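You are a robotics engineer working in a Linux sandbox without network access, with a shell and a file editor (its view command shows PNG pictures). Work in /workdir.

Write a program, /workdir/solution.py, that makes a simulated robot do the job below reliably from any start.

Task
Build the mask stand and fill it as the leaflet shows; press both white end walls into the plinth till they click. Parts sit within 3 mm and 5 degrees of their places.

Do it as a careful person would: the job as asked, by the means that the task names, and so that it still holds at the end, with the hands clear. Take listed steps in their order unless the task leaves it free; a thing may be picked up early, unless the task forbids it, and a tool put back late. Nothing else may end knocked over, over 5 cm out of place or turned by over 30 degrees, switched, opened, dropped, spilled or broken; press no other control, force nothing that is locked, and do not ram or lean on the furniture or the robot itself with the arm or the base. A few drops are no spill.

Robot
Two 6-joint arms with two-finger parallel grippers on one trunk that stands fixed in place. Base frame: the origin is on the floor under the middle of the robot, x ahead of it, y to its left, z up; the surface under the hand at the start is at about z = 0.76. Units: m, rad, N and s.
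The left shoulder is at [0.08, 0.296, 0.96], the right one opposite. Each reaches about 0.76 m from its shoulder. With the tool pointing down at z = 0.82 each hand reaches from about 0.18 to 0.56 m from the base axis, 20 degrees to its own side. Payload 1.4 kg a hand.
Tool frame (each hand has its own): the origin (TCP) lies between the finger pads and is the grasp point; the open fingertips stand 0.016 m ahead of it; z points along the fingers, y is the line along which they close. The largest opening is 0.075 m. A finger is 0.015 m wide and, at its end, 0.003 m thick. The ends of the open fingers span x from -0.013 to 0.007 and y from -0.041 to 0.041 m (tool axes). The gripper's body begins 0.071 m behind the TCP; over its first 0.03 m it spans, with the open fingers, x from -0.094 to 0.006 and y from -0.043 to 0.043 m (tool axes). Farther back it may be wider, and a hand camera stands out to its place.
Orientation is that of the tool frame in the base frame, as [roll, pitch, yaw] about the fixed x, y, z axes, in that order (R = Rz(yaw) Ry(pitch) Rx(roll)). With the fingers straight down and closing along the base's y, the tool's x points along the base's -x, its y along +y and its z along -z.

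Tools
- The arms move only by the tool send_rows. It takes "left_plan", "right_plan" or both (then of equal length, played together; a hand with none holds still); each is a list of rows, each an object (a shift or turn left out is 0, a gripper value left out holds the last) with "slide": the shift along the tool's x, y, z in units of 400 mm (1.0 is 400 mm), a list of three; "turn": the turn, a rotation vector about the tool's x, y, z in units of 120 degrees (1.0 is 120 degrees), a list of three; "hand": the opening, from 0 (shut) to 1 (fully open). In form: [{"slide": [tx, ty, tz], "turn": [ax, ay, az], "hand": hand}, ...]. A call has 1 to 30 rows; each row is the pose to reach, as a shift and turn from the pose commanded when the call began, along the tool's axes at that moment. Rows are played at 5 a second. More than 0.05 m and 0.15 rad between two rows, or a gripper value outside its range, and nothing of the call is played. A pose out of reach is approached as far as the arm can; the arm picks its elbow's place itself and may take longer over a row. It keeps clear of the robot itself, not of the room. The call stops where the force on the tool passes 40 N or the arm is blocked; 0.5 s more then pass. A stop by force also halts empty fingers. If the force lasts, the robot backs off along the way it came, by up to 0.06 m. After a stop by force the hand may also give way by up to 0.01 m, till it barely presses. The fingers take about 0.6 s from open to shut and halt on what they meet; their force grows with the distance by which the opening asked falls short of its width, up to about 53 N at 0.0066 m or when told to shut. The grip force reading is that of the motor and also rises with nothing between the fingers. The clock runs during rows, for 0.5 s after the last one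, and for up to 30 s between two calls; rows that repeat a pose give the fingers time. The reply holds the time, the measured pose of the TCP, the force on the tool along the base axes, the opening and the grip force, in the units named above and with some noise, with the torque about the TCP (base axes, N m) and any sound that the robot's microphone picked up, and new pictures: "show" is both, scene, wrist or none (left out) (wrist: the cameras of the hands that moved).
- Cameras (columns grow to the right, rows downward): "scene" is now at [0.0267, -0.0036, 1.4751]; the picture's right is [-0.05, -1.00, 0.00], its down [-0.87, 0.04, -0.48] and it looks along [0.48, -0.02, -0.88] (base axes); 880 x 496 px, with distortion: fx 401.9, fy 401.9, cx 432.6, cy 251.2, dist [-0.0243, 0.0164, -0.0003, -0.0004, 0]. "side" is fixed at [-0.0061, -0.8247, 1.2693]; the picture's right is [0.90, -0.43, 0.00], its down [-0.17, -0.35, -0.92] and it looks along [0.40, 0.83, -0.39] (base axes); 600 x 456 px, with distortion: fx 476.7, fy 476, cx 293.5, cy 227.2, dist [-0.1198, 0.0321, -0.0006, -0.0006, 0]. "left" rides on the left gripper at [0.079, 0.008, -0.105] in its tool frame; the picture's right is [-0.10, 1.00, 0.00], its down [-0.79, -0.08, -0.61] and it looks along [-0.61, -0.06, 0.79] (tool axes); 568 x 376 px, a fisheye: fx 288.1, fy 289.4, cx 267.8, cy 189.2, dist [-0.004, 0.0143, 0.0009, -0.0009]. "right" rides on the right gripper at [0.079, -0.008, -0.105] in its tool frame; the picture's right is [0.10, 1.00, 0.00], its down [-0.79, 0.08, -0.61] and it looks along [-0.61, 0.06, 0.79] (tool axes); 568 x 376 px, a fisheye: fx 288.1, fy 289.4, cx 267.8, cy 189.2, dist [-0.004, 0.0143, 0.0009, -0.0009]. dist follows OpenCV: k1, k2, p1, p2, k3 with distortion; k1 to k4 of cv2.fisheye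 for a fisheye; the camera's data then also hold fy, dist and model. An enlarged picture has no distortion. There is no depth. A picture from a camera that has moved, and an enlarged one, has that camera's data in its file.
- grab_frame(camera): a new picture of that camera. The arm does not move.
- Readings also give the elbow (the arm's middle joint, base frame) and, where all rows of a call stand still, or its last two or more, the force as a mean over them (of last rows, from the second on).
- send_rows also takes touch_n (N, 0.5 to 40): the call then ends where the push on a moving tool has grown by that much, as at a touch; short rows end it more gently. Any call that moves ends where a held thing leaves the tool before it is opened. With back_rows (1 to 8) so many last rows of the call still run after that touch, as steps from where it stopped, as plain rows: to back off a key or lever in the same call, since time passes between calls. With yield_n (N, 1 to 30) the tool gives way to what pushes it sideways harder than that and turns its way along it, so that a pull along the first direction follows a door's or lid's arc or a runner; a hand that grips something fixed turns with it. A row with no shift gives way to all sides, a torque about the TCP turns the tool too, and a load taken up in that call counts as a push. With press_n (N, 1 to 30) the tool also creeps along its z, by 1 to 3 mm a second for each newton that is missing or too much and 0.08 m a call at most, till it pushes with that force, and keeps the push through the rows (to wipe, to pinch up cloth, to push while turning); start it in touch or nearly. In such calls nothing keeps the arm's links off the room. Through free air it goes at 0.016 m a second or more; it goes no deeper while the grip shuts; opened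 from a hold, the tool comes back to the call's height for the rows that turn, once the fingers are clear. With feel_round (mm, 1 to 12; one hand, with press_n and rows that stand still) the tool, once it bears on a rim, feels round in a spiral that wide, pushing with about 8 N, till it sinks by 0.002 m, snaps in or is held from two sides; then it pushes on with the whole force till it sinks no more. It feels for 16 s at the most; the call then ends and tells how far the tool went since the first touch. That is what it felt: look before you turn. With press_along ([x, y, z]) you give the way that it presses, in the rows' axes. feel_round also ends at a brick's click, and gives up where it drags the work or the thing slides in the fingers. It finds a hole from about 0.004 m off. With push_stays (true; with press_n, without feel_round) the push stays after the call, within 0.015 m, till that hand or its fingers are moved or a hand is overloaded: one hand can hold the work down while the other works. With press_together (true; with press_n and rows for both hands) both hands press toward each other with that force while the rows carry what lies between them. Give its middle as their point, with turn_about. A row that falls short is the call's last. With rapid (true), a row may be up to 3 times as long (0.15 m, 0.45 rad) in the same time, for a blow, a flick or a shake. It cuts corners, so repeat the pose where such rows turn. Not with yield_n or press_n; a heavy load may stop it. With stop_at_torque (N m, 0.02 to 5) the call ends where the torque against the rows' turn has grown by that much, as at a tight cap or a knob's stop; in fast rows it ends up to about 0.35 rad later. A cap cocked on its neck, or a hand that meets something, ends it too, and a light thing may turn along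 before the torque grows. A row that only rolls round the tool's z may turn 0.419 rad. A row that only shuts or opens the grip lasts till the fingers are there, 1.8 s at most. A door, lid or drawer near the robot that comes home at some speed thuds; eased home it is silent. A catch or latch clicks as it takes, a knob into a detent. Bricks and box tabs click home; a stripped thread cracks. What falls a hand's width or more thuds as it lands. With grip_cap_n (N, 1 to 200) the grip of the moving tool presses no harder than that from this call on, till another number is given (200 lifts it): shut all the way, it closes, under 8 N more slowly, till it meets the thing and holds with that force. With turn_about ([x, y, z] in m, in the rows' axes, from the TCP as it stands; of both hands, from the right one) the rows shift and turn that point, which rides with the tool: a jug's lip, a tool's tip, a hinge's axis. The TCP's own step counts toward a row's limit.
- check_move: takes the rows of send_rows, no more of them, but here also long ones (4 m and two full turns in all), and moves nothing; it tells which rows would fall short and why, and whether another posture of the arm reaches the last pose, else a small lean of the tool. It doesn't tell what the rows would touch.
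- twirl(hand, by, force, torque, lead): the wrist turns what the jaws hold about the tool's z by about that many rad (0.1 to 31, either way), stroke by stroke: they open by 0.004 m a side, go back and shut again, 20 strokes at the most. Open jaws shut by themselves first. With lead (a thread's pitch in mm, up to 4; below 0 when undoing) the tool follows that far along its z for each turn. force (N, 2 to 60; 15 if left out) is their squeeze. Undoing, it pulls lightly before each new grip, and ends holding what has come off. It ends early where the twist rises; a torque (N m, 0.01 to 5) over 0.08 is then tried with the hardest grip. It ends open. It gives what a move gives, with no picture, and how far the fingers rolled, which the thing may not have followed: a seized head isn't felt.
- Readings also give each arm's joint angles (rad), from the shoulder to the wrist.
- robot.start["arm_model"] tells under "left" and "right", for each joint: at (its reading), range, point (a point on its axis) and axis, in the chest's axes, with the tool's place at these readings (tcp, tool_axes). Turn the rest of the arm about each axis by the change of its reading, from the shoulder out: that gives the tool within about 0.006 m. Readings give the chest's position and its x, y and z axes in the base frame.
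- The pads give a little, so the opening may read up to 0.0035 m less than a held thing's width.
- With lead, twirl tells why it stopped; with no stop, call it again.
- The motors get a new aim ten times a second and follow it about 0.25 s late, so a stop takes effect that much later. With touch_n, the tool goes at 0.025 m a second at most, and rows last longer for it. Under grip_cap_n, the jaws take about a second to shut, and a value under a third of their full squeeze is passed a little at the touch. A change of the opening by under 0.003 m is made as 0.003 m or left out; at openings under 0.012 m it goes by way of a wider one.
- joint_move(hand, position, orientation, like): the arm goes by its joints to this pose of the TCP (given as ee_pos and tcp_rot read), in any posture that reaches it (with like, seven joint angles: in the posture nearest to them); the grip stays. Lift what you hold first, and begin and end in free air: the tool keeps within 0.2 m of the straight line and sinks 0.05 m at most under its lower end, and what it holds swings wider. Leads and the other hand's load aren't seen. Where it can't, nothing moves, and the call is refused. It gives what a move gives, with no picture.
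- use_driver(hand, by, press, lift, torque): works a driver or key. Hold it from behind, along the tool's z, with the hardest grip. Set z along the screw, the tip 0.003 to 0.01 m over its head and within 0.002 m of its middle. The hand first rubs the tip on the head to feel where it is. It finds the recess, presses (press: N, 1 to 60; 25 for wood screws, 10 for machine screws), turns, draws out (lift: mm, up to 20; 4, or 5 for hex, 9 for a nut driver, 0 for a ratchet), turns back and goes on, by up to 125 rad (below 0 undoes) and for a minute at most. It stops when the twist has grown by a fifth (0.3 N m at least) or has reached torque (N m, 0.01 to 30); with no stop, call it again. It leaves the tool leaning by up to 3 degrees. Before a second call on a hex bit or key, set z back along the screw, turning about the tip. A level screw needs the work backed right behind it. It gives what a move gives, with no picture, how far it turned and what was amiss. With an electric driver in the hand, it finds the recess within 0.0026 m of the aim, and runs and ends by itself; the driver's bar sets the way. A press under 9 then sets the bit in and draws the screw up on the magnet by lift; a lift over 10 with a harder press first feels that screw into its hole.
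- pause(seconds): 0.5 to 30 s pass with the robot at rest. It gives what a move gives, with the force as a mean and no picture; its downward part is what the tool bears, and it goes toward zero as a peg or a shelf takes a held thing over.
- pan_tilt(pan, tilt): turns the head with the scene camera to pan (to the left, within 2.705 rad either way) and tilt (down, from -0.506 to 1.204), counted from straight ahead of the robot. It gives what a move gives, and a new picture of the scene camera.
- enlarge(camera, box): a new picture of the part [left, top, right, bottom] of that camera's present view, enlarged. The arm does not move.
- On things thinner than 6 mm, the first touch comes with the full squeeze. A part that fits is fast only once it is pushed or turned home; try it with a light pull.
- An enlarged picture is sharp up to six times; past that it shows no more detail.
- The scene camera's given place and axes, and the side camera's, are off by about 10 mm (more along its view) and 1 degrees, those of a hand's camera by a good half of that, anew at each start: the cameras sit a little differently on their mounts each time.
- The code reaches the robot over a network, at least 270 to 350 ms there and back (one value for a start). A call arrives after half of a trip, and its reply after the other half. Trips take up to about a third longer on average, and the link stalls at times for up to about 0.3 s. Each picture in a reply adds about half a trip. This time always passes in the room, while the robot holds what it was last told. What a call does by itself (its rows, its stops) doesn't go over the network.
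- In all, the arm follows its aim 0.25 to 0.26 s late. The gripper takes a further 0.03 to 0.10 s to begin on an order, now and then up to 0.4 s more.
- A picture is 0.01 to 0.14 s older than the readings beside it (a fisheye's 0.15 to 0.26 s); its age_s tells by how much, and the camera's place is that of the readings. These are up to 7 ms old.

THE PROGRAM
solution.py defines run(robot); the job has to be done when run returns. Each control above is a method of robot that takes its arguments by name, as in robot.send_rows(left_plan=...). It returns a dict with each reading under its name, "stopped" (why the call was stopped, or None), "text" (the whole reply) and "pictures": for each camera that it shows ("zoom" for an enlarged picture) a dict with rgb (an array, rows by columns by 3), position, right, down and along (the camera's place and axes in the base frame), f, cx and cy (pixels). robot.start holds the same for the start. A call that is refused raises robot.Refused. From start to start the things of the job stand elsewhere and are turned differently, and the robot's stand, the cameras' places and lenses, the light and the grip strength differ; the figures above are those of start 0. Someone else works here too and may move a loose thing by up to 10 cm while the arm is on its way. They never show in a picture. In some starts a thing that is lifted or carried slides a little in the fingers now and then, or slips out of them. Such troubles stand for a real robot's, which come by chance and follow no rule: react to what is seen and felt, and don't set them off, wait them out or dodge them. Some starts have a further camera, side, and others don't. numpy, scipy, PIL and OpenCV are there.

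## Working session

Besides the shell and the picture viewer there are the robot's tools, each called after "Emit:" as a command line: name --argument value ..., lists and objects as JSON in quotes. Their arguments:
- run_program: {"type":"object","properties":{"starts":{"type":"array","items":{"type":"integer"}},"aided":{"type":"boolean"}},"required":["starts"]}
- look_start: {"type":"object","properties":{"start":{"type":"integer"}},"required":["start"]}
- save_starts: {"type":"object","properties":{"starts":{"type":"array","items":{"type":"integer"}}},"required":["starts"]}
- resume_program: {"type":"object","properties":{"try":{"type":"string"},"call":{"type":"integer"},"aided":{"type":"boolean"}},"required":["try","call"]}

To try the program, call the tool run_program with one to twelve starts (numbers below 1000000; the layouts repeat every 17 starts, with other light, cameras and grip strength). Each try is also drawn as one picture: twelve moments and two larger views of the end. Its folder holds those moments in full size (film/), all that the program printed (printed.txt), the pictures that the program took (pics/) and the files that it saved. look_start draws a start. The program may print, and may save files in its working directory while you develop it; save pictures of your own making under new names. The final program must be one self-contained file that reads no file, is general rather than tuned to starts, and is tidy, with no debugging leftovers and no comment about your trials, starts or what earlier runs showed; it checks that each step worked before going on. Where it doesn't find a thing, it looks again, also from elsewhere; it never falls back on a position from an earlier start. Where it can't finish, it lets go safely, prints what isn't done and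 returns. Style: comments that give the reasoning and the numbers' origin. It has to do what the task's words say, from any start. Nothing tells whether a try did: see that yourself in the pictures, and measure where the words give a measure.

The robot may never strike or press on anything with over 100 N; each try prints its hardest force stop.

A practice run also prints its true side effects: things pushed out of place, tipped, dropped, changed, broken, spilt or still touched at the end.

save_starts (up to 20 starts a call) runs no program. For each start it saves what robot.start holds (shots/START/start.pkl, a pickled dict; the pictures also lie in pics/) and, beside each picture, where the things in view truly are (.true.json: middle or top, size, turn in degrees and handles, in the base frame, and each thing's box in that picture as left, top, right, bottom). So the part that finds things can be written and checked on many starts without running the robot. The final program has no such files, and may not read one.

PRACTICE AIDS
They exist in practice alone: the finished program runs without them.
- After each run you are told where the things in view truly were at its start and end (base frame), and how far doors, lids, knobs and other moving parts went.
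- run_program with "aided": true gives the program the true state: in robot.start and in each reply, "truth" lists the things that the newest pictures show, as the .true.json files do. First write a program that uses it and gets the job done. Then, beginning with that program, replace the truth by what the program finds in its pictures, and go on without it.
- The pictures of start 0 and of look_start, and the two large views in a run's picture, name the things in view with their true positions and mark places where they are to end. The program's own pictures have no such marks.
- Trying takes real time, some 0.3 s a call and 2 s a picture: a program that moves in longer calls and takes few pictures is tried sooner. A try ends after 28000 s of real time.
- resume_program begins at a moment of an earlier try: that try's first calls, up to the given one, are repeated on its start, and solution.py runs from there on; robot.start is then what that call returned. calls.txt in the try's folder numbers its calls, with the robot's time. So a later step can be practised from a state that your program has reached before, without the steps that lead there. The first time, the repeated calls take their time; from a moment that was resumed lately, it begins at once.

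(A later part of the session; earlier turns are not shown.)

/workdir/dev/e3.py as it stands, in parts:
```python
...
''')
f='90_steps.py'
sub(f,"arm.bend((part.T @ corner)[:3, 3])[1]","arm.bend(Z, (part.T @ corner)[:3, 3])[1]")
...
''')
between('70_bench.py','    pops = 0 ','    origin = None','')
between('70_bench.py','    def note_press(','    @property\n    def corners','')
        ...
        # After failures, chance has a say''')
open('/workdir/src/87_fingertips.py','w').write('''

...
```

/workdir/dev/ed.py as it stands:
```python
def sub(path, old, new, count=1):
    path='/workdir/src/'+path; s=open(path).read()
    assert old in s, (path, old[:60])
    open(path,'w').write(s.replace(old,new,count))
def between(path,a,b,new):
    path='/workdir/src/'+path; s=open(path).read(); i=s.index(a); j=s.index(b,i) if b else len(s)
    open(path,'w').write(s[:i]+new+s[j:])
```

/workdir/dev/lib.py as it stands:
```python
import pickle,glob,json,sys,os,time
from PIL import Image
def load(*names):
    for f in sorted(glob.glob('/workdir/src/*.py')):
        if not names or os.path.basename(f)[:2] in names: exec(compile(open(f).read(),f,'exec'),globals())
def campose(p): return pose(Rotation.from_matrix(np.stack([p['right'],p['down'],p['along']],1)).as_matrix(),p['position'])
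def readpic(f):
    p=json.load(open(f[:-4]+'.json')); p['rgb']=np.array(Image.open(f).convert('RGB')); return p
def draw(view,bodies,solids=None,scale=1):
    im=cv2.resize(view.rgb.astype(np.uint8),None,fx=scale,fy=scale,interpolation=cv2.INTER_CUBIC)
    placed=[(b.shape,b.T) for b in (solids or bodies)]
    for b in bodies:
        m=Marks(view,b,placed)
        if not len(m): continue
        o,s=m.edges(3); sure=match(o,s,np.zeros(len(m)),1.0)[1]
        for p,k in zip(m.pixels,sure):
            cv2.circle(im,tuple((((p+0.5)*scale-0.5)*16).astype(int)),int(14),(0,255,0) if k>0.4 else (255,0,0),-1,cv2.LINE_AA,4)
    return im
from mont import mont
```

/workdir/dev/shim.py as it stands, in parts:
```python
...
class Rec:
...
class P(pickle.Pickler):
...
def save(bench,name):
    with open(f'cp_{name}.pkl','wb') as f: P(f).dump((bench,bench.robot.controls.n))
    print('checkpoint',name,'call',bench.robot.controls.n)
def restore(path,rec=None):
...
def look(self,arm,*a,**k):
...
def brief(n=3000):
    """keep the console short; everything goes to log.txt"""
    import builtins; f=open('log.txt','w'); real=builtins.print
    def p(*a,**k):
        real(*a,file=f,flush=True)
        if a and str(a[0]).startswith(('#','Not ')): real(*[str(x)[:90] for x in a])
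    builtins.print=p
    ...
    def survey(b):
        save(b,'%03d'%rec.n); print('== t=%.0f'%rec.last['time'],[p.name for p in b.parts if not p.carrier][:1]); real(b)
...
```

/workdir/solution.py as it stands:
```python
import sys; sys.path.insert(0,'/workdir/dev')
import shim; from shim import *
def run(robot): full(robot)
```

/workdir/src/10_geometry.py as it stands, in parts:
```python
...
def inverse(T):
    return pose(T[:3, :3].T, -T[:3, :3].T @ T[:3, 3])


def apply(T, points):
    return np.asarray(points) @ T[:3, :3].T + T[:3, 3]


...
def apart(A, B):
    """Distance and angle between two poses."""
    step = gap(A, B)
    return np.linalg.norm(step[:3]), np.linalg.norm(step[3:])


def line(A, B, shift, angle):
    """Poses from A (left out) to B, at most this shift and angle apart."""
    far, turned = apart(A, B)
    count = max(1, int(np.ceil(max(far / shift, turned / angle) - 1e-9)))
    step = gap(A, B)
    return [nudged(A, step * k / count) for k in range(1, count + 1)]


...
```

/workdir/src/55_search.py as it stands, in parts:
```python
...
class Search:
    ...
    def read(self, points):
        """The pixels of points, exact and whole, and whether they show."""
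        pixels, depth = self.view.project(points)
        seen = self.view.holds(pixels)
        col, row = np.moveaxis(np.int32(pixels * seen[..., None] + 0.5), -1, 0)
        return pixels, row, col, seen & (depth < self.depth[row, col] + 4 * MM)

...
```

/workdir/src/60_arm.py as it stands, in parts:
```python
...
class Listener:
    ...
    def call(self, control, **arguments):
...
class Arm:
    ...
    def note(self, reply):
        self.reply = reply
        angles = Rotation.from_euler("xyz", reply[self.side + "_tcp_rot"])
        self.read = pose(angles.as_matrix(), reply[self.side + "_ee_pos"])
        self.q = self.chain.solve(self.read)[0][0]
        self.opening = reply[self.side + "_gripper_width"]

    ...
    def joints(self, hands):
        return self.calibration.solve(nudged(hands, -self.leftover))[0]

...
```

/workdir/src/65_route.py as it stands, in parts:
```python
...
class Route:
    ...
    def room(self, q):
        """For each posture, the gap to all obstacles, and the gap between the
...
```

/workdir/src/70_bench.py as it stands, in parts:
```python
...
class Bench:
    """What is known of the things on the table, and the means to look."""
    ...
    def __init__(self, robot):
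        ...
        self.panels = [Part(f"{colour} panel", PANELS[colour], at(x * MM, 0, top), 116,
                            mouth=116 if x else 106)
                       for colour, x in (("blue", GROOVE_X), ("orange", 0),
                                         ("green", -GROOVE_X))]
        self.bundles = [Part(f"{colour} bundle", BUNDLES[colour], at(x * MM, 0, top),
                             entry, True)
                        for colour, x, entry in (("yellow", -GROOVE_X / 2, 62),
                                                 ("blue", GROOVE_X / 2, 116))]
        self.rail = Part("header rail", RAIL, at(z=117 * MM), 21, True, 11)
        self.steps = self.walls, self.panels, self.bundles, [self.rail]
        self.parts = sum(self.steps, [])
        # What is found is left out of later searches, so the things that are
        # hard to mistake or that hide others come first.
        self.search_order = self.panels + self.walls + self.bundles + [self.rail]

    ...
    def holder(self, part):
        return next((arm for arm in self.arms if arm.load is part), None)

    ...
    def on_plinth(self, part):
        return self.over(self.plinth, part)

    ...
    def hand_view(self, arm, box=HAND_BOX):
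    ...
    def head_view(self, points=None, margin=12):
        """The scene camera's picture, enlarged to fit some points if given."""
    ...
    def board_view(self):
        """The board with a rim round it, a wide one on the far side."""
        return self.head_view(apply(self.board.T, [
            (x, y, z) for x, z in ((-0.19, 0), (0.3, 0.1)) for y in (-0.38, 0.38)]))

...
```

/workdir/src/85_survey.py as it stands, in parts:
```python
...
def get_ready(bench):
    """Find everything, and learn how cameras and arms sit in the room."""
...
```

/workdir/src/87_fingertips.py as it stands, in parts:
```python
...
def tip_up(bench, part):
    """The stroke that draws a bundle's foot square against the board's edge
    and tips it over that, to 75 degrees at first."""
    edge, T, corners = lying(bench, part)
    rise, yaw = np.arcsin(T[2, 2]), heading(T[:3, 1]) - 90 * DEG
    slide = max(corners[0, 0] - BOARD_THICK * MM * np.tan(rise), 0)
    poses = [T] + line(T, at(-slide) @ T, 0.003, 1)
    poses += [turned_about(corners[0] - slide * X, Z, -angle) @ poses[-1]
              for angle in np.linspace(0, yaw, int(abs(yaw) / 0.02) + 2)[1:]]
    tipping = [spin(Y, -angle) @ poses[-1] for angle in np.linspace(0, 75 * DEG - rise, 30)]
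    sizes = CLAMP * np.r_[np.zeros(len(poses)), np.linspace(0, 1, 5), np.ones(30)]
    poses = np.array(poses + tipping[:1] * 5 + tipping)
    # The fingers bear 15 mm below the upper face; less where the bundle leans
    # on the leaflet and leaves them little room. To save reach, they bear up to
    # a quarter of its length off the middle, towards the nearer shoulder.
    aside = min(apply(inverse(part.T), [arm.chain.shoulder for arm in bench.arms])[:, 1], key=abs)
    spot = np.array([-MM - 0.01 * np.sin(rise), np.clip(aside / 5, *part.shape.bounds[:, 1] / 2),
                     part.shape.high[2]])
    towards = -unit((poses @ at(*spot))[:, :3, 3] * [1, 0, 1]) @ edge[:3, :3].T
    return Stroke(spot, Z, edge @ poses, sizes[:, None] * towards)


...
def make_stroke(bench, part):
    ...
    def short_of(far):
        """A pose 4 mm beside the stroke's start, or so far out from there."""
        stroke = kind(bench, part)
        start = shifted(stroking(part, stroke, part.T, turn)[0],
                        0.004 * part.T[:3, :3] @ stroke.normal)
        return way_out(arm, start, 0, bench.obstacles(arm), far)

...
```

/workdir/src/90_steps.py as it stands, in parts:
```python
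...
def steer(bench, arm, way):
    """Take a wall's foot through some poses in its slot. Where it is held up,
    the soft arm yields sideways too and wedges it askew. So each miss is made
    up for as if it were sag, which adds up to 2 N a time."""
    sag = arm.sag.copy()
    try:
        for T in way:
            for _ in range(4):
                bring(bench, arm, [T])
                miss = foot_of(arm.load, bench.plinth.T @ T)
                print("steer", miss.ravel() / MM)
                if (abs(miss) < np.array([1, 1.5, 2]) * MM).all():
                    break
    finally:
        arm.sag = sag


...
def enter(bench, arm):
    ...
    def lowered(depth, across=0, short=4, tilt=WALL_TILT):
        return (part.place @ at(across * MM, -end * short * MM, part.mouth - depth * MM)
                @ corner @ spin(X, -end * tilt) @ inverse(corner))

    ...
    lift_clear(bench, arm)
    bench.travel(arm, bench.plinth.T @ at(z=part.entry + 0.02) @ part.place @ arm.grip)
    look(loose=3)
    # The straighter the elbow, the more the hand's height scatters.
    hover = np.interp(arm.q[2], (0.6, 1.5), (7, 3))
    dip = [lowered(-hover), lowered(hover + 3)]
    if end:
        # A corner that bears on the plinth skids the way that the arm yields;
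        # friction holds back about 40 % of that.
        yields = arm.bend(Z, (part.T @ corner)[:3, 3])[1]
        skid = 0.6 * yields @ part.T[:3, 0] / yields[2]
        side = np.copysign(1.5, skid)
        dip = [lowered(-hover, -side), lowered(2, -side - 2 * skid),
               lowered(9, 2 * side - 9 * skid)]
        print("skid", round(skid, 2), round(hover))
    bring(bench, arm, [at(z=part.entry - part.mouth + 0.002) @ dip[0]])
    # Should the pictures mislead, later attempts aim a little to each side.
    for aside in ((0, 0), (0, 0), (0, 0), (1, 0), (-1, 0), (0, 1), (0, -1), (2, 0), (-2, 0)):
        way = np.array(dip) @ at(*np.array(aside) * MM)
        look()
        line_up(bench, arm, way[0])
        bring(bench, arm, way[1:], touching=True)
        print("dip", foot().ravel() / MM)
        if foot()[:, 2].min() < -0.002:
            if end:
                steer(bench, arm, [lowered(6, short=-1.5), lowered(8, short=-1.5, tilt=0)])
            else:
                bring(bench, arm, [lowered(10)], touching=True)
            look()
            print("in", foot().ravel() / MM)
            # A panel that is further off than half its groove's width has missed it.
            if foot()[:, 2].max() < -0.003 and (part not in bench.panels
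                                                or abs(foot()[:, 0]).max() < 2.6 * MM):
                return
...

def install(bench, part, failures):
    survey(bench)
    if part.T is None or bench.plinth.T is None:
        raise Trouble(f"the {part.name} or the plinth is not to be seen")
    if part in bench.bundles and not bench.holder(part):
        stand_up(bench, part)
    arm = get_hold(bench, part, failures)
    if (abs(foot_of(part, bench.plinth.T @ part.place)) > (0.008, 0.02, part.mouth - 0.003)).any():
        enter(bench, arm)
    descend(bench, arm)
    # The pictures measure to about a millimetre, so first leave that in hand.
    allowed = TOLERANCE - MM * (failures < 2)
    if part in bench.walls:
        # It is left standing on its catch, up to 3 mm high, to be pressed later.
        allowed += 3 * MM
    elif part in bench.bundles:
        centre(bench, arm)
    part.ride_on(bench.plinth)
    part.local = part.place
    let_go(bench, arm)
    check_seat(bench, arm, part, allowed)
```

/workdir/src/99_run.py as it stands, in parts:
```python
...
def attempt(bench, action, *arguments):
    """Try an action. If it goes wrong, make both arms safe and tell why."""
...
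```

```bash
cd /workdir; cat src/60_arm.py
```

```text
# ---------------------------------------------------------------- the arms

class Trouble(Exception):
    """A step did not work out."""


class Listener:
    """The robot's controls, with an ear for the walls' catches: each takes
    with a snap and springs with a pop."""

    def __init__(self, robot):
        self.controls, self.start = robot, robot.start
        self.sounds = []  # those since the list was last cleared
        self.latched = 0  # how many catches hold

    def call(self, control, **arguments):
        try:
            reply = getattr(self.controls, control)(**arguments)
        except self.controls.Refused as refusal:
            raise Trouble(f"{control} was refused ({refusal})") from refusal
        for sound in re.findall("snap|pop", " ".join(re.findall("heard: (.*)", reply["text"]))):
            self.sounds.append(sound)
            self.latched = np.clip(self.latched + (1 if sound == "snap" else -1), 0, 2)
        return reply


class Calibration:
    """Where the hand truly is, given its readings.

    The readings err by millimetres and degrees. The hand's camera shows the
    true pose; a shift of the base, offsets of the joints and a shift of the
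    tool are fitted to all that it has shown.
    """

    SPREAD = np.r_[np.array([12, 12, 3]) * MM, np.array([0.3, 0.3, 1]) * DEG,
                   np.array([1, 1, 1, 2, 2, 3]) * DEG,
                   np.ones(3) * 2 * MM, np.ones(3) * 1.5 * DEG]
    NOISE = np.r_[np.ones(3) * 1.5 * MM, np.ones(3) * 0.35 * DEG]

    def __init__(self, chain):
        self.chain = chain
        self.held, self.pull = np.diag(self.SPREAD ** -2), np.zeros(18)
        self.base, self.offsets, self.tool = np.eye(4), np.zeros(6), np.eye(4)

    def hands(self, q):
        return self.base @ self.chain.forward(q + self.offsets) @ self.tool

    def solve(self, hands):
        """As Chain.solve, for true poses of the hand."""
        q, links = self.chain.solve(inverse(self.base) @ hands
                                    @ inverse(self.tool))
        return q - self.offsets, apply(self.base, links)

    def slopes(self, q):
        T = self.chain.forward(q)[0]
        base = np.eye(6)
        base[:3, 3:] = np.cross(T[:3, 3], np.eye(3))
        return np.c_[base, self.chain.jacobian(q), np.kron(np.eye(2), T[:3, :3])]

    def learn(self, q, hand):
        A = self.slopes(q) / self.NOISE[:, None]
        known = np.linalg.solve(self.held, self.pull)
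        miss = gap(self.hands(q)[0], hand) / self.NOISE
        self.held += A.T @ A
        self.pull += A.T @ (miss + A @ known)
        base, self.offsets, tool = np.linalg.solve(self.held, self.pull).reshape(3, 6)
        self.base, self.tool = nudged(np.eye(4), base), nudged(np.eye(4), tool)

    def doubt(self, q):
        """How many millimetres and degrees the estimate may be off."""
        A = self.slopes(q)
        spread = np.sqrt(np.diag(A @ np.linalg.solve(self.held, A.T))
                         + self.NOISE ** 2)
        return spread[:3].max() / MM, spread[3:].max() / DEG


class Arm:
    """One arm, moved by true poses of its hand."""

    # Friction lets each joint rest this far (rad) either side of its aim. A
    # tremor of twice that, fading out, leaves the tool within half a
    # millimetre. Shoulder and elbow swing against each other to keep it small.
    TREMOR = np.array([4.5, 12, -10.5, 13, 9, 8]) * 1e-3
    FADE = np.linspace(2.4, 0.8, 10)
    STIFFNESS = np.array([80.0, 80, 80, 10, 10, 10])  # N m per rad
    WIDEST = 75 * MM

    def __init__(self, robot, side):
        self.robot, self.side = robot, side
        start = robot.start
        chest = pose(np.array(start["chest axes"]).T, start["chest position"])
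        self.chain = Chain(start["arm_model"][side], chest)
        self.calibration = Calibration(self.chain)
        self.note(start)
        self.given_mount = inverse(self.read) @ camera_pose(start["pictures"][side])
        self.mount, self.mount_match = self.given_mount, 0.0
        self.camera = Body(side + " camera")
        self.order = self.read      # the pose last commanded
        self.adrift = True          # ... which is only a guess at times
        self.sag = np.zeros(6)      # aim less reading of the joints, at rest
        self.leftover = np.zeros(6)  # what the calibration misses just here
        self.load = self.grip = None  # the held part, and the hand in its frame
        self.width = 0.0            # of the part, between the fingers
        self.play_room = 0.0        # how far each finger may open from it

    def note(self, reply):
        self.reply = reply
        angles = Rotation.from_euler("xyz", reply[self.side + "_tcp_rot"])
        self.read = pose(angles.as_matrix(), reply[self.side + "_ee_pos"])
        self.q = self.chain.solve(self.read)[0][0]
        self.opening = reply[self.side + "_gripper_width"]

    @property
    def hand(self):
        return nudged(self.calibration.hands(self.q)[0], self.leftover)

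    def holds(self):
        """Whether the fingers stand as far apart as the load is wide there.
        The pads give by up to 3.5 mm."""
        return max(self.width - 5 * MM, 0.4 * MM) < self.opening < self.width + 4 * MM

    def saw_hand_at(self, hand, surely):
        if surely:
            self.calibration.learn(self.q, hand)
        self.leftover = gap(self.calibration.hands(self.q)[0], hand)

    def joints(self, hands):
        return self.calibration.solve(nudged(hands, -self.leftover))[0]

    def spare(self, hands):
        return self.chain.spare(self.joints(hands))

    def bend(self, force, point):
        """How far each joint, and with them a point that rides with the hand,
        yields to a force on that point. To push with a force, the joints'
        aims have to lead by just as much."""
        q = self.q + self.calibration.offsets
        J, tool = self.chain.jacobian(q), self.calibration.base @ self.chain.forward(q)[0]
        J = J[:3] + np.cross(J[3:].T, point - tool[:3, 3]).T
        turns = force @ J / self.STIFFNESS
        return turns, turns @ J.T

    def boxes(self, hands, opening, as_read=False):
        """The arm from the middle of its upper link on, at each pose of the
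        hand: where it truly is, or else where its readings put it."""
        hands = np.reshape(hands, (-1, 4, 4))
        q, links = self.calibration.solve(hands)
        if as_read:
            hands = self.chain.forward(q)
            links = self.chain.solve(hands)[1]
        elbow, wrist, cross = links.transpose(1, 0, 2)
        hinge = unit(np.cross(Z, cross - self.chain.points[0]))
        # The wrist's link runs 0.0735 m down and 0.04 m back to the crossing;
        # the sideways hinge's motor sticks out 0.1 m ahead of that.
        outward = rotated(unit(wrist - cross), hinge,
                          np.array(90 * DEG + np.arctan2(0.04, 0.0735)))
        links = (((self.chain.shoulder + elbow) / 2, elbow, 0.04),
                 (elbow, wrist, 0.036), (wrist, cross, 0.04),
                 (cross, cross + 0.07 * outward, 0.034))
        sets = [Boxes.riding(hands, hand_boxes(opening))]
        for start, end, half in links:
            along = unit(end - start)
            axes = np.stack([along, hinge, np.cross(along, hinge)], 2)
            halves = np.full(start.shape, half)
            halves[:, 0] = np.linalg.norm(end - start, axis=1) / 2 + 0.8 * half
            sets.append(Boxes((start + end)[:, None] / 2, axes[:, None],
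                              halves[:, None]))
        return Boxes.join(sets)

    def gap_to(self, hands, other, there, opening):
        """The least gap to the other arm with its hand there. The robot's own
        guard goes by the readings, and stops the arms where these boxes
        overlap by about 10 mm; so that gap counts too."""
        return min(self.boxes(hands, opening, as_read).clearance(
            other.boxes(there, opening, as_read)).min() + 0.01 * as_read
            for as_read in (False, True))

    def play(self, aims, opening=None, **options):
        """Send rows of joint aims."""
        low, high = self.chain.limits.T
        orders = []
        for T in self.chain.forward(np.clip(aims, low + 0.004, high - 0.004)):
            orders += line(([self.order] + orders)[-1], T, 0.048, 0.145)
        for first in range(0, len(orders), 30):
            rows = []
            for T in orders[first:first + 30]:
                step = inverse(self.order) @ T
                rows.append({"slide": (step[:3, 3] / 0.4).tolist(),
                             "turn": (turn_vector(step) / (120 * DEG)).tolist()})
                if opening is not None:
                    rows[-1]["hand"] = float(np.clip(opening / self.WIDEST, 0, 1))
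            self.note(self.robot.call("send_rows", **{self.side + "_plan": rows}, **options))
            self.order = T
            if self.load:
                self.load.T = self.hand @ inverse(self.grip)
            if self.reply["stopped"] or "out of reach" in self.reply["text"]:
                self.order, self.adrift = self.read, True
                raise Trouble(f"the {self.side} arm was stopped: "
                              f"{self.reply['stopped'] or 'out of reach'}")

    def regain(self):
        """Make the commanded pose known again, by an order in the base frame.
        That is refused next to the other arm; the guess has to do there."""
        q = np.clip(self.q + self.sag, *(self.chain.limits + [0.02, -0.02]).T)
        T = self.chain.forward(q)[0]
        angles = Rotation.from_matrix(T[:3, :3]).as_euler("xyz")
        with suppress(Trouble):
            self.note(self.robot.call(
                "joint_move", hand=self.side, position=T[:3, 3].tolist(),
                orientation=angles.tolist(), like=np.insert(q, 2, 0).tolist()))
            self.adrift = bool(self.reply["stopped"])
            self.order = self.read if self.adrift else T

    def follow(self, q, tremor=0.0, free=True, **options):
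        """Go through joint angles, trembling on the way if asked, and settle
        at the last. If that is in free air, the sag is noted."""
        sizes = np.r_[np.full(len(q), tremor), self.FADE, 0]
        sizes *= (-1) ** np.arange(len(sizes))[::-1]
        q = np.vstack([q] + [q[-1]] * (len(self.FADE) + 1))
        self.play(q + self.sag + np.outer(sizes, self.TREMOR), **options)
        if free:
            self.sag += 0.45 * np.clip(q[-1] - self.q, -0.02, 0.02)

    def creep(self, q, start=None):
        """Go through joint angles with no tremor, which would shake what the
        hand touches. Instead, each moving joint's aim leads by its friction.
        A hand that is pushing starts from its aim, not from where it is."""
        way = np.vstack([self.q if start is None else start, q, q[-1], q[-1]])
        lead = np.clip((way[3:] - way[:-3]) / 0.004, -1, 1) * abs(self.TREMOR)
        self.play(np.vstack([q + lead, q[-1] + lead[-1]]) + self.sag)

    def glide(self, goal, pace=0.012, **options):
        """Move the hand along a straight line, so many metres to a row."""
        hands = line(self.hand, goal, pace, pace * 4)
        if self.spare(hands).min() < -0.01:
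            raise Trouble(f"the {self.side} arm can't reach that far")
        self.follow(self.joints(hands), **options)

    def set_opening(self, opening, **options):
        aim = self.chain.solve(self.order)[0]
        self.play(np.repeat(aim, 3, 0), opening, **options)
```

```bash
cd /workdir; cat > dev/t73.py <<'E'
"""wall dips: skid, where the corner ended"""
import glob,re,numpy as np
num=lambda l:[float(x) for x in re.findall(r'-?\d[\d.]*',l)]
R=[]
for d in sorted(glob.glob('/workdir/runs/05[2-9]*')):
    try: L=open(d+'/log.txt').read().split('\n')
    except: continue
    wall=False
    for l in L:
        if l.startswith('plan'): wall='wall' in l
        if l.startswith('skid'): sk=num(l)[0]; k=0
        if wall and l.startswith('dip'):
            v=np.array(num(l)).reshape(2,3); c=v[v[:,2].argmin()]; R.append((d[-12:],sk,k,*c)); k+=1
for r in R:
    if r[5]>-2: print(r[0],'skid %.2f try %d x*sign %.1f y %.1f z %.1f'%(r[1],r[2],r[3]*np.sign(r[1]),r[4],r[5]))
F=np.array([(abs(r[1]),r[5]<-2,r[3]*np.sign(r[1])) for r in R if r[2]==0])
for a,b in((0,.2),(.2,.3),(.3,.45),(.45,1)):
    m=(F[:,0]>=a)&(F[:,0]<b); print(a,b,m.sum(),F[m,1].mean().round(2),F[m&(F[:,1]>0),2].mean().round(1))
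E
python3 dev/t73.py
```

```text
053_start139 skid 0.32 try 0 x*sign 6.1 y -8.7 z -0.4
053_start142 skid 0.30 try 0 x*sign -0.7 y -6.6 z 5.7
053_start142 skid 0.30 try 1 x*sign -0.9 y -6.9 z 2.6
053_start142 skid 0.30 try 2 x*sign -1.8 y -7.2 z 2.3
053_start142 skid 0.30 try 3 x*sign 0.9 y -8.7 z 1.8
053_start142 skid 0.30 try 4 x*sign -0.7 y -7.2 z 1.9
053_start142 skid 0.30 try 5 x*sign -0.7 y -6.9 z 1.0
053_start142 skid 0.30 try 6 x*sign -1.5 y -10.0 z 1.2
053_start142 skid 0.30 try 7 x*sign 0.4 y -8.7 z 0.4
053_start142 skid 0.30 try 8 x*sign -1.9 y -8.1 z 1.1
053_start142 skid 0.30 try 0 x*sign 0.3 y -13.2 z 6.2
053_start142 skid 0.30 try 1 x*sign -0.1 y -10.0 z 5.9
053_start142 skid 0.30 try 2 x*sign -0.5 y -8.4 z 4.8
053_start142 skid 0.30 try 3 x*sign -0.3 y -8.3 z 3.0
053_start142 skid 0.30 try 4 x*sign -1.1 y -7.3 z 1.0
053_start142 skid 0.30 try 5 x*sign -1.2 y -8.2 z 0.4
053_start142 skid 0.30 try 6 x*sign -2.3 y -12.4 z -0.1
053_start142 skid 0.30 try 7 x*sign 0.2 y -11.0 z 0.7
053_start142 skid 0.30 try 8 x*sign -2.4 y -11.6 z 0.3
053_start147 skid 0.25 try 0 x*sign 4.5 y -12.0 z 0.4
053_start151 skid 0.25 try 2 x*sign 3.8 y -9.6 z 0.1
053_start151 skid 0.25 try 3 x*sign 3.4 y -8.9 z -0.2
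053_start151 skid 0.25 try 5 x*sign 4.3 y -8.5 z -0.4
053_start151 skid 0.25 try 7 x*sign 6.7 y -9.5 z 0.3
054_start155 skid -0.15 try 0 x*sign 2.2 y 7.1 z -1.4
054_start157 skid 0.30 try 0 x*sign 4.5 y -8.9 z -1.1
054_start157 skid 0.30 try 1 x*sign 4.7 y -8.7 z -0.6
054_start157 skid 0.30 try 2 x*sign 1.9 y -6.2 z -1.5
054_start159 skid 0.32 try 2 x*sign 3.2 y -8.4 z -0.7
054_start159 skid 0.32 try 3 x*sign 4.4 y -8.1 z -0.7
055_start173 skid 0.17 try 0 x*sign 2.8 y -6.3 z -1.3
055_start178 skid 0.66 try 0 x*sign -4.6 y 10.8 z -1.1
055_start178 skid 0.66 try 1 x*sign -3.1 y 7.2 z -1.1
055_start178 skid 0.66 try 2 x*sign -2.5 y 6.5 z -1.3
055_start178 skid 0.66 try 3 x*sign -3.1 y 9.2 z -0.9
055_start178 skid 0.66 try 4 x*sign -3.5 y 7.2 z -1.2
055_start178 skid 0.66 try 5 x*sign -3.0 y 10.7 z -1.0
055_start178 skid 0.66 try 6 x*sign -4.5 y 7.1 z -1.0
055_start202 skid 0.29 try 1 x*sign 3.9 y -5.6 z 0.6
055_start202 skid 0.29 try 3 x*sign 7.2 y -8.8 z 0.8
055_start202 skid 0.21 try 0 x*sign 4.6 y -10.0 z -0.9
055_start202 skid 0.21 try 1 x*sign 4.7 y -9.1 z -0.9
0 0.2 18 0.89 0.3
0.2 0.3 34 0.94 -0.0
0.3 0.45 16 0.75 0.1
0.45 1 3 0.67 -0.2
```

```bash
cd /workdir/dev; python3 - <<'E'
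from ed import *
sub('90_steps.py','''    the soft arm yields sideways too and wedges it askew. So each miss is made
    up for as if it were sag, which adds up to 2 N a time."""''','''    the soft arm yields sideways too and wedges it askew. So each miss is made
    up for as if it were sag, which adds up to 2 N a time. Along the slot a
    miss is meant: it keeps the wall against the slot's end."""''')
sub('90_steps.py','np.array([1, 1.5, 2]) * MM','np.array([1, 5.5, 2]) * MM')
sub('90_steps.py','[lowered(6, short=-1.5), lowered(8, short=-1.5, tilt=0)]','[lowered(6, short=-3.5), lowered(8, short=-3.5, tilt=0)]')
sub('90_steps.py','''        # friction holds back about 40 % of that.''','''        # friction holds back 40 % of that or more.''')
sub('90_steps.py','skid = 0.6 * yields @ part.T[:3, 0] / yields[2]','skid = np.clip(0.6 * yields @ part.T[:3, 0] / yields[2], -0.35, 0.35)')
sub('70_bench.py','at(z=117 * MM), 21, True, 11)','at(z=118 * MM), 20, True, 10)')
sub('87_fingertips.py','''    # on the leaflet and leaves them little room. To save reach, they bear up to
    # a quarter of its length off the middle, towards the nearer shoulder.''','''    # on the leaflet and leaves them little room. To save reach, they bear up to
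    # an eighth of its length off the middle, towards the nearer shoulder; any
    # more, and its other end slides down the edge.''')
sub('87_fingertips.py','*part.shape.bounds[:, 1] / 2)','*part.shape.bounds[:, 1] / 4)')
sub('90_steps.py','''def install(bench, part, failures):
    survey(bench)
''','''def deal_walls(bench):
    """The two walls are alike, so the one farther left goes to the left slot."""
    left, right = bench.walls
    if (all(wall.T is not None and not bench.holder(wall) and not bench.on_plinth(wall)
            for wall in bench.walls) and left.T[1, 3] < right.T[1, 3]):
        left.T, right.T = right.T, left.T


def install(bench, part, failures):
    survey(bench)
    deal_walls(bench)
''')
E
grep -n "RAIL\b" ../src/35_parts.py ../src/30_shapes.py | head; sed -n 10,30p ../src/35_parts.py; sed -n 120,150p shim.py
```

```text
../src/35_parts.py:27:RAIL = Shape([block(12, 236, 0, 44)],
            prints.append([(x, 16 * side, 4), (x, 16 * side, high - 4), X * x / 16])
            prints += [[(x, 18 * side, z), (x, (long / 2 - 4) * side, z), X * x / 16]
                       for z in (0.075 * high, 0.925 * high)]
    return Shape([block(32, long, 0, high)], radius=2, prints=prints)


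# The parts, measured by fitting these models to close-ups. Each stands on its
# origin, with its thickness along x and its length along y.
SLOT_Y, SLOT_FLOOR, PLINTH_TOP = 98, 8, 22
GROOVE_X = 47
PLINTH = Shape([block(128, 232, 0, PLINTH_TOP)],
               [block(113, 15, SLOT_FLOOR, PLINTH_TOP, y=y)
                for y in (-SLOT_Y, SLOT_Y)])
WALL = Shape([block(14, 112, 0, 130)],
             [block(4, 5.2, 14, 130, x, y)
              for x in (-5, 5) for y in (-GROOVE_X, 0, GROOVE_X)]
             + [block(14, 13.2, 120, 130)])
RAIL = Shape([block(12, 236, 0, 44)],
             [block(12, 15.2, 0, 11, y=y) for y in (-SLOT_Y, SLOT_Y)])
PANELS = {colour: Shape([block(4, 189, 0, high)])
          for colour, high in (("blue", 70), ("orange", 58), ("green", 46))}
_follow=Bench.follow_load
def follow_load(self,arm,views,loose):
    if DUMP:
        rec=self.robot.controls
        d=dict(side=arm.side,load=arm.load.name,grip=arm.grip,mount=arm.mount,hand=arm.hand,camera=arm.camera.T,loose=loose,truth=rec.truth,
            things={t.name:(t.T,t.carrier and t.carrier.name) for t in self.things},caller=[f.name for f in __import__('traceback').extract_stack()][-7:-3],
            views=[dict(png=cv2.imencode('.png',v.rgb.astype(np.uint8))[1],f=v.f,centre=v.centre,T=v.camera.T,b=(v.blockers.middles,v.blockers.axes,np.array(v.blockers.halves))) for v in views])
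        pickle.dump(d,open('d%03d.pkl'%rec.n,'wb'))
    return _follow(self,arm,views,loose)
DUMP=True; Bench.follow_load=follow_load
```

```bash
cd /workdir/dev; cat > x1.py <<'E'
import sys; sys.path.insert(0,'/workdir/dev')
import shim; from shim import *
def run(robot):
    brief(); rec=Rec(robot); b=restore('/workdir/runs/'+open('/workdir/dev/resume.txt').read().strip(),rec)
    part=b.bundles[0]; real=Arm.creep
    def peek(arm,tag):
        v=b.hand_view(arm); T=arm.camera.T; Image.fromarray(v.rgb.astype(np.uint8)).save('k%03d.png'%rec.n)
        b.head_view(part.corners,40)
        t={t['name']:t for t in rec.truth}; u=t.get('yellow mask bundle'); l=t.get('mask stand leaflet')
        print('#',tag,u and (u['tilt'],u['centre']),l and (l['tilt'],l['centre']),'tip',apply(inverse(b.board.T@at(BOARD.high[0]))@arm.hand,TIP)/MM)
    def creep(arm,q,start=None):
        if len(q)<35:
            real(arm,q,start); return peek(arm,'short')
        k=len(q)-35
        for a,e in pairwise([0,k+2,k+5,k+8,k+12,k+18,k+25,len(q)]):
            real(arm,q[a:e],q[a-1] if a else None); peek(arm,'row %d'%(e-k))
    Arm.creep=creep
    survey(b); 
    try: make_stroke(b,part)
    except Trouble as t: print('#',t)
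E
cp x1.py ../solution.py; echo 055_start202/cp_014.pkl > resume.txt
```

```text
(no output)
```

Emit:
resume_program --try "055_start202" --call 14 --aided true

```text
start 202: the program ran to its end; ended at 169 s after 59 calls; force stops 0; side effects: none; picture: runs/056_start202/film.png
truly, at the start (base frame, m): green panel middle [0.4, 0.317, 0.794], turned -90.0 degrees; orange panel middle [0.455, 0.317, 0.8], turned -90.0 degrees; blue panel middle [0.51, 0.317, 0.806], turned -90.0 degrees; yellow mask bundle middle [0.708, 0.13, 0.789], turned -90.0 degrees; blue mask bundle middle [0.654, 0.405, 0.817], turned -85.0 degrees; header rail middle [0.535, -0.258, 0.793], turned -14.0 degrees; grooved end wall middle [0.455, -0.11, 0.836], turned -90.0 degrees; grooved end wall middle [0.455, -0.195, 0.836], turned -90.0 degrees; mask stand plinth middle [0.475, 0.07, 0.782], turned -90.0 degrees; grey parts board middle [0.515, 0.08, 0.773], turned -90.0 degrees; wet wipe pack middle [0.434, 0.588, 0.785], turned -40.0 degrees; travel wipe sachet middle [0.453, 0.638, 0.815], turned -78.0 degrees; kitchen scale tare button middle [0.654, -0.455, 0.779], slid to -0.0 (shut 0.0, open 0.002); packing card middle [0.6, -0.61, 0.76], turned -86.0 degrees; wet wipe pack middle [0.602, 0.609, 0.836], turned -7.0 degrees
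truly, at the end (base frame, m): green panel middle [0.4, 0.317, 0.794], turned -90.0 degrees; orange panel middle [0.455, 0.317, 0.8], turned -90.0 degrees; blue panel middle [0.51, 0.317, 0.806], turned -90.0 degrees; yellow mask bundle middle [0.71, 0.131, 0.788], turned -90.0 degrees; blue mask bundle middle [0.654, 0.405, 0.817], turned -85.0 degrees; header rail middle [0.535, -0.258, 0.793], turned -14.0 degrees; grooved end wall middle [0.455, -0.11, 0.836], turned -90.0 degrees; grooved end wall middle [0.455, -0.195, 0.836], turned -90.0 degrees; wet wipe pack middle [0.434, 0.588, 0.785], turned -40.0 degrees; travel wipe sachet middle [0.453, 0.638, 0.815], turned -78.0 degrees; wet wipe pack middle [0.602, 0.609, 0.836], turned -7.0 degrees; wet wipe pack middle [0.514, 0.659, 0.785], turned -37.0 degrees; packing card middle [0.6, -0.61, 0.76], turned -86.0 degrees; kitchen scale tare button middle [0.654, -0.455, 0.779], slid to -0.0 (shut 0.0, open 0.002); travel wipe sachet middle [0.383, 0.766, 0.766], turned -126.0 degrees; travel wipe sachet middle [0.403, 0.797, 0.778], turned -114.0 degrees
truly, parts that move: kitchen scale tare button slides from 0 (shut) to 2 (open) mm: -0 at the start, -0 to -0 on the way, -0 at the end
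# short (69, [0.708, 0.13, 0.789]) (0, [0.835, 0.04, 0.893]) tip [89.27 69.14 52.98]
# row 2 (71, [0.709, 0.13, 0.788]) (0, [0.836, 0.04, 0.893]) tip [84.24 67.83 38.56]
# row 5 (71, [0.709, 0.13, 0.788]) (0, [0.837, 0.04, 0.893]) tip [80.01 67.56 38.7 ]
# row 8 (69, [0.708, 0.13, 0.789]) (0, [0.837, 0.04, 0.893]) tip [77.78 67.92 42.56]
# row 12 (60, [0.705, 0.13, 0.795]) (0, [0.837, 0.04, 0.893]) tip [68.92 68.03 52.66]
# row 18 (49, [0.7, 0.131, 0.801]) (0, [0.837, 0.04, 0.893]) tip [55.89 68.59 63.79]
# row 25 (36, [0.693, 0.131, 0.806]) (0, [0.837, 0.04, 0.893]) tip [39.51 68.87 73.07]
# row 35 (18, [0.681, 0.131, 0.812]) (0, [0.837, 0.04, 0.893]) tip [15.16 69.7  83.87]
# short (5, [0.672, 0.131, 0.813]) (0, [0.837, 0.04, 0.893]) tip [-4.81 69.6  87.27]
# short (2, [0.669, 0.131, 0.813]) (0, [0.837, 0.04, 0.893]) tip [-8.91 69.45 87.51]
# short (72, [0.71, 0.131, 0.788]) (0, [0.838, 0.04, 0.893]) tip [-9.73 70.45 91.56]
# short (72, [0.71, 0.131, 0.788]) (0, [0.838, 0.04, 0.893]) tip [ -8.16  70.05 129.5 ]
```

```bash
cd /workdir/dev; cat ../src/20_kinematics.py | sed -n 1,84p | grep -n -A14 "def spare"; python3 - <<'E'
from ed import *
between('87_fingertips.py','    arm.creep(arm.joints(line(arm.hand, short_of(0), 0.002, 0.01)))\n','    stroke = kind(bench, part)\n    hands =','''    # With the elbow nearly straight, the hand may stop well short at first.
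    for _ in range(3):
        arm.creep(arm.joints(line(arm.hand, short_of(0), 0.002, 0.01)))
        print("start0", gap(short_of(0), arm.hand)[:3] / MM, arm.q[2])
        arm.note(bench.robot.call("pause", seconds=0.5))
        print("start1", gap(short_of(0), arm.hand)[:3] / MM, arm.q[2])
        bench.look(arm, [part], part.corners)
        print("start2", gap(short_of(0), arm.hand)[:3] / MM, part.T[:3, 2])
        if apart(arm.hand, short_of(0))[0] < 3 * MM:
            break
''')
E
sed -n '/^def make_stroke/,/^def stand_up/p' ../src/87_fingertips.py | sed -n 24,45p
cat > x2.py <<'E'
import sys; sys.path.insert(0,'/workdir/dev')
import shim; from shim import *
def run(robot):
    brief(); rec=Rec(robot); b=Bench(rec); get_ready(b); attempt(b,survey)
    def tr(p):
        return [(t['tilt'],t['centre']) for t in rec.truth or [] if t['name'].startswith(p.name.split()[0]) and 'bundle' in t['name']]
    for p in b.bundles:
        for k in range(3):
            if p.T is None or p.T[2,2]>.7: break
            save(b,'%03d'%rec.n); print('== t=%.0f'%rec.last['time']); attempt(b,make_stroke,p); b.board_view(); print('#',k,tr(p))
E
cp x2.py ../solution.py
```

```text
80:    def spare(self, q):
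81-        """The least distance (rad) to a joint's limit; below 0 out of reach.
82-        A nearly straight elbow follows badly, so that counts as a limit too."""
83-        slack = np.minimum(q - self.limits[:, 0], self.limits[:, 1] - q)
84-        return np.minimum(slack.min(1), q[:, 2] - 0.45)
        arm.glide(short_of(0.015), 0.005)
        bench.look(arm, [part], part.corners)
        print("start", gap(short_of(0.015), arm.hand)[:3] / MM, part.T[:3, 2])
        if apart(arm.hand, short_of(0.015))[0] < allowed * MM:
            break
    # With the elbow nearly straight, the hand may stop well short at first.
    for _ in range(3):
        arm.creep(arm.joints(line(arm.hand, short_of(0), 0.002, 0.01)))
        print("start0", gap(short_of(0), arm.hand)[:3] / MM, arm.q[2])
        arm.note(bench.robot.call("pause", seconds=0.5))
        print("start1", gap(short_of(0), arm.hand)[:3] / MM, arm.q[2])
        bench.look(arm, [part], part.corners)
        print("start2", gap(short_of(0), arm.hand)[:3] / MM, part.T[:3, 2])
        if apart(arm.hand, short_of(0))[0] < 3 * MM:
            break
    stroke = kind(bench, part)
    hands = np.vstack([stroking(part, stroke, T, turn) for T in stroke.poses])
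    q = arm.joints(hands) + arm.bend(stroke.forces, apply(arm.hand, TIP))[0]
    arm.creep(q)
    print("end", gap(hands[-1], arm.hand)[:3] / MM)
    part.T = stroke.poses[-1]
    # Fingers that have slipped off have sprung away by their lead.
```

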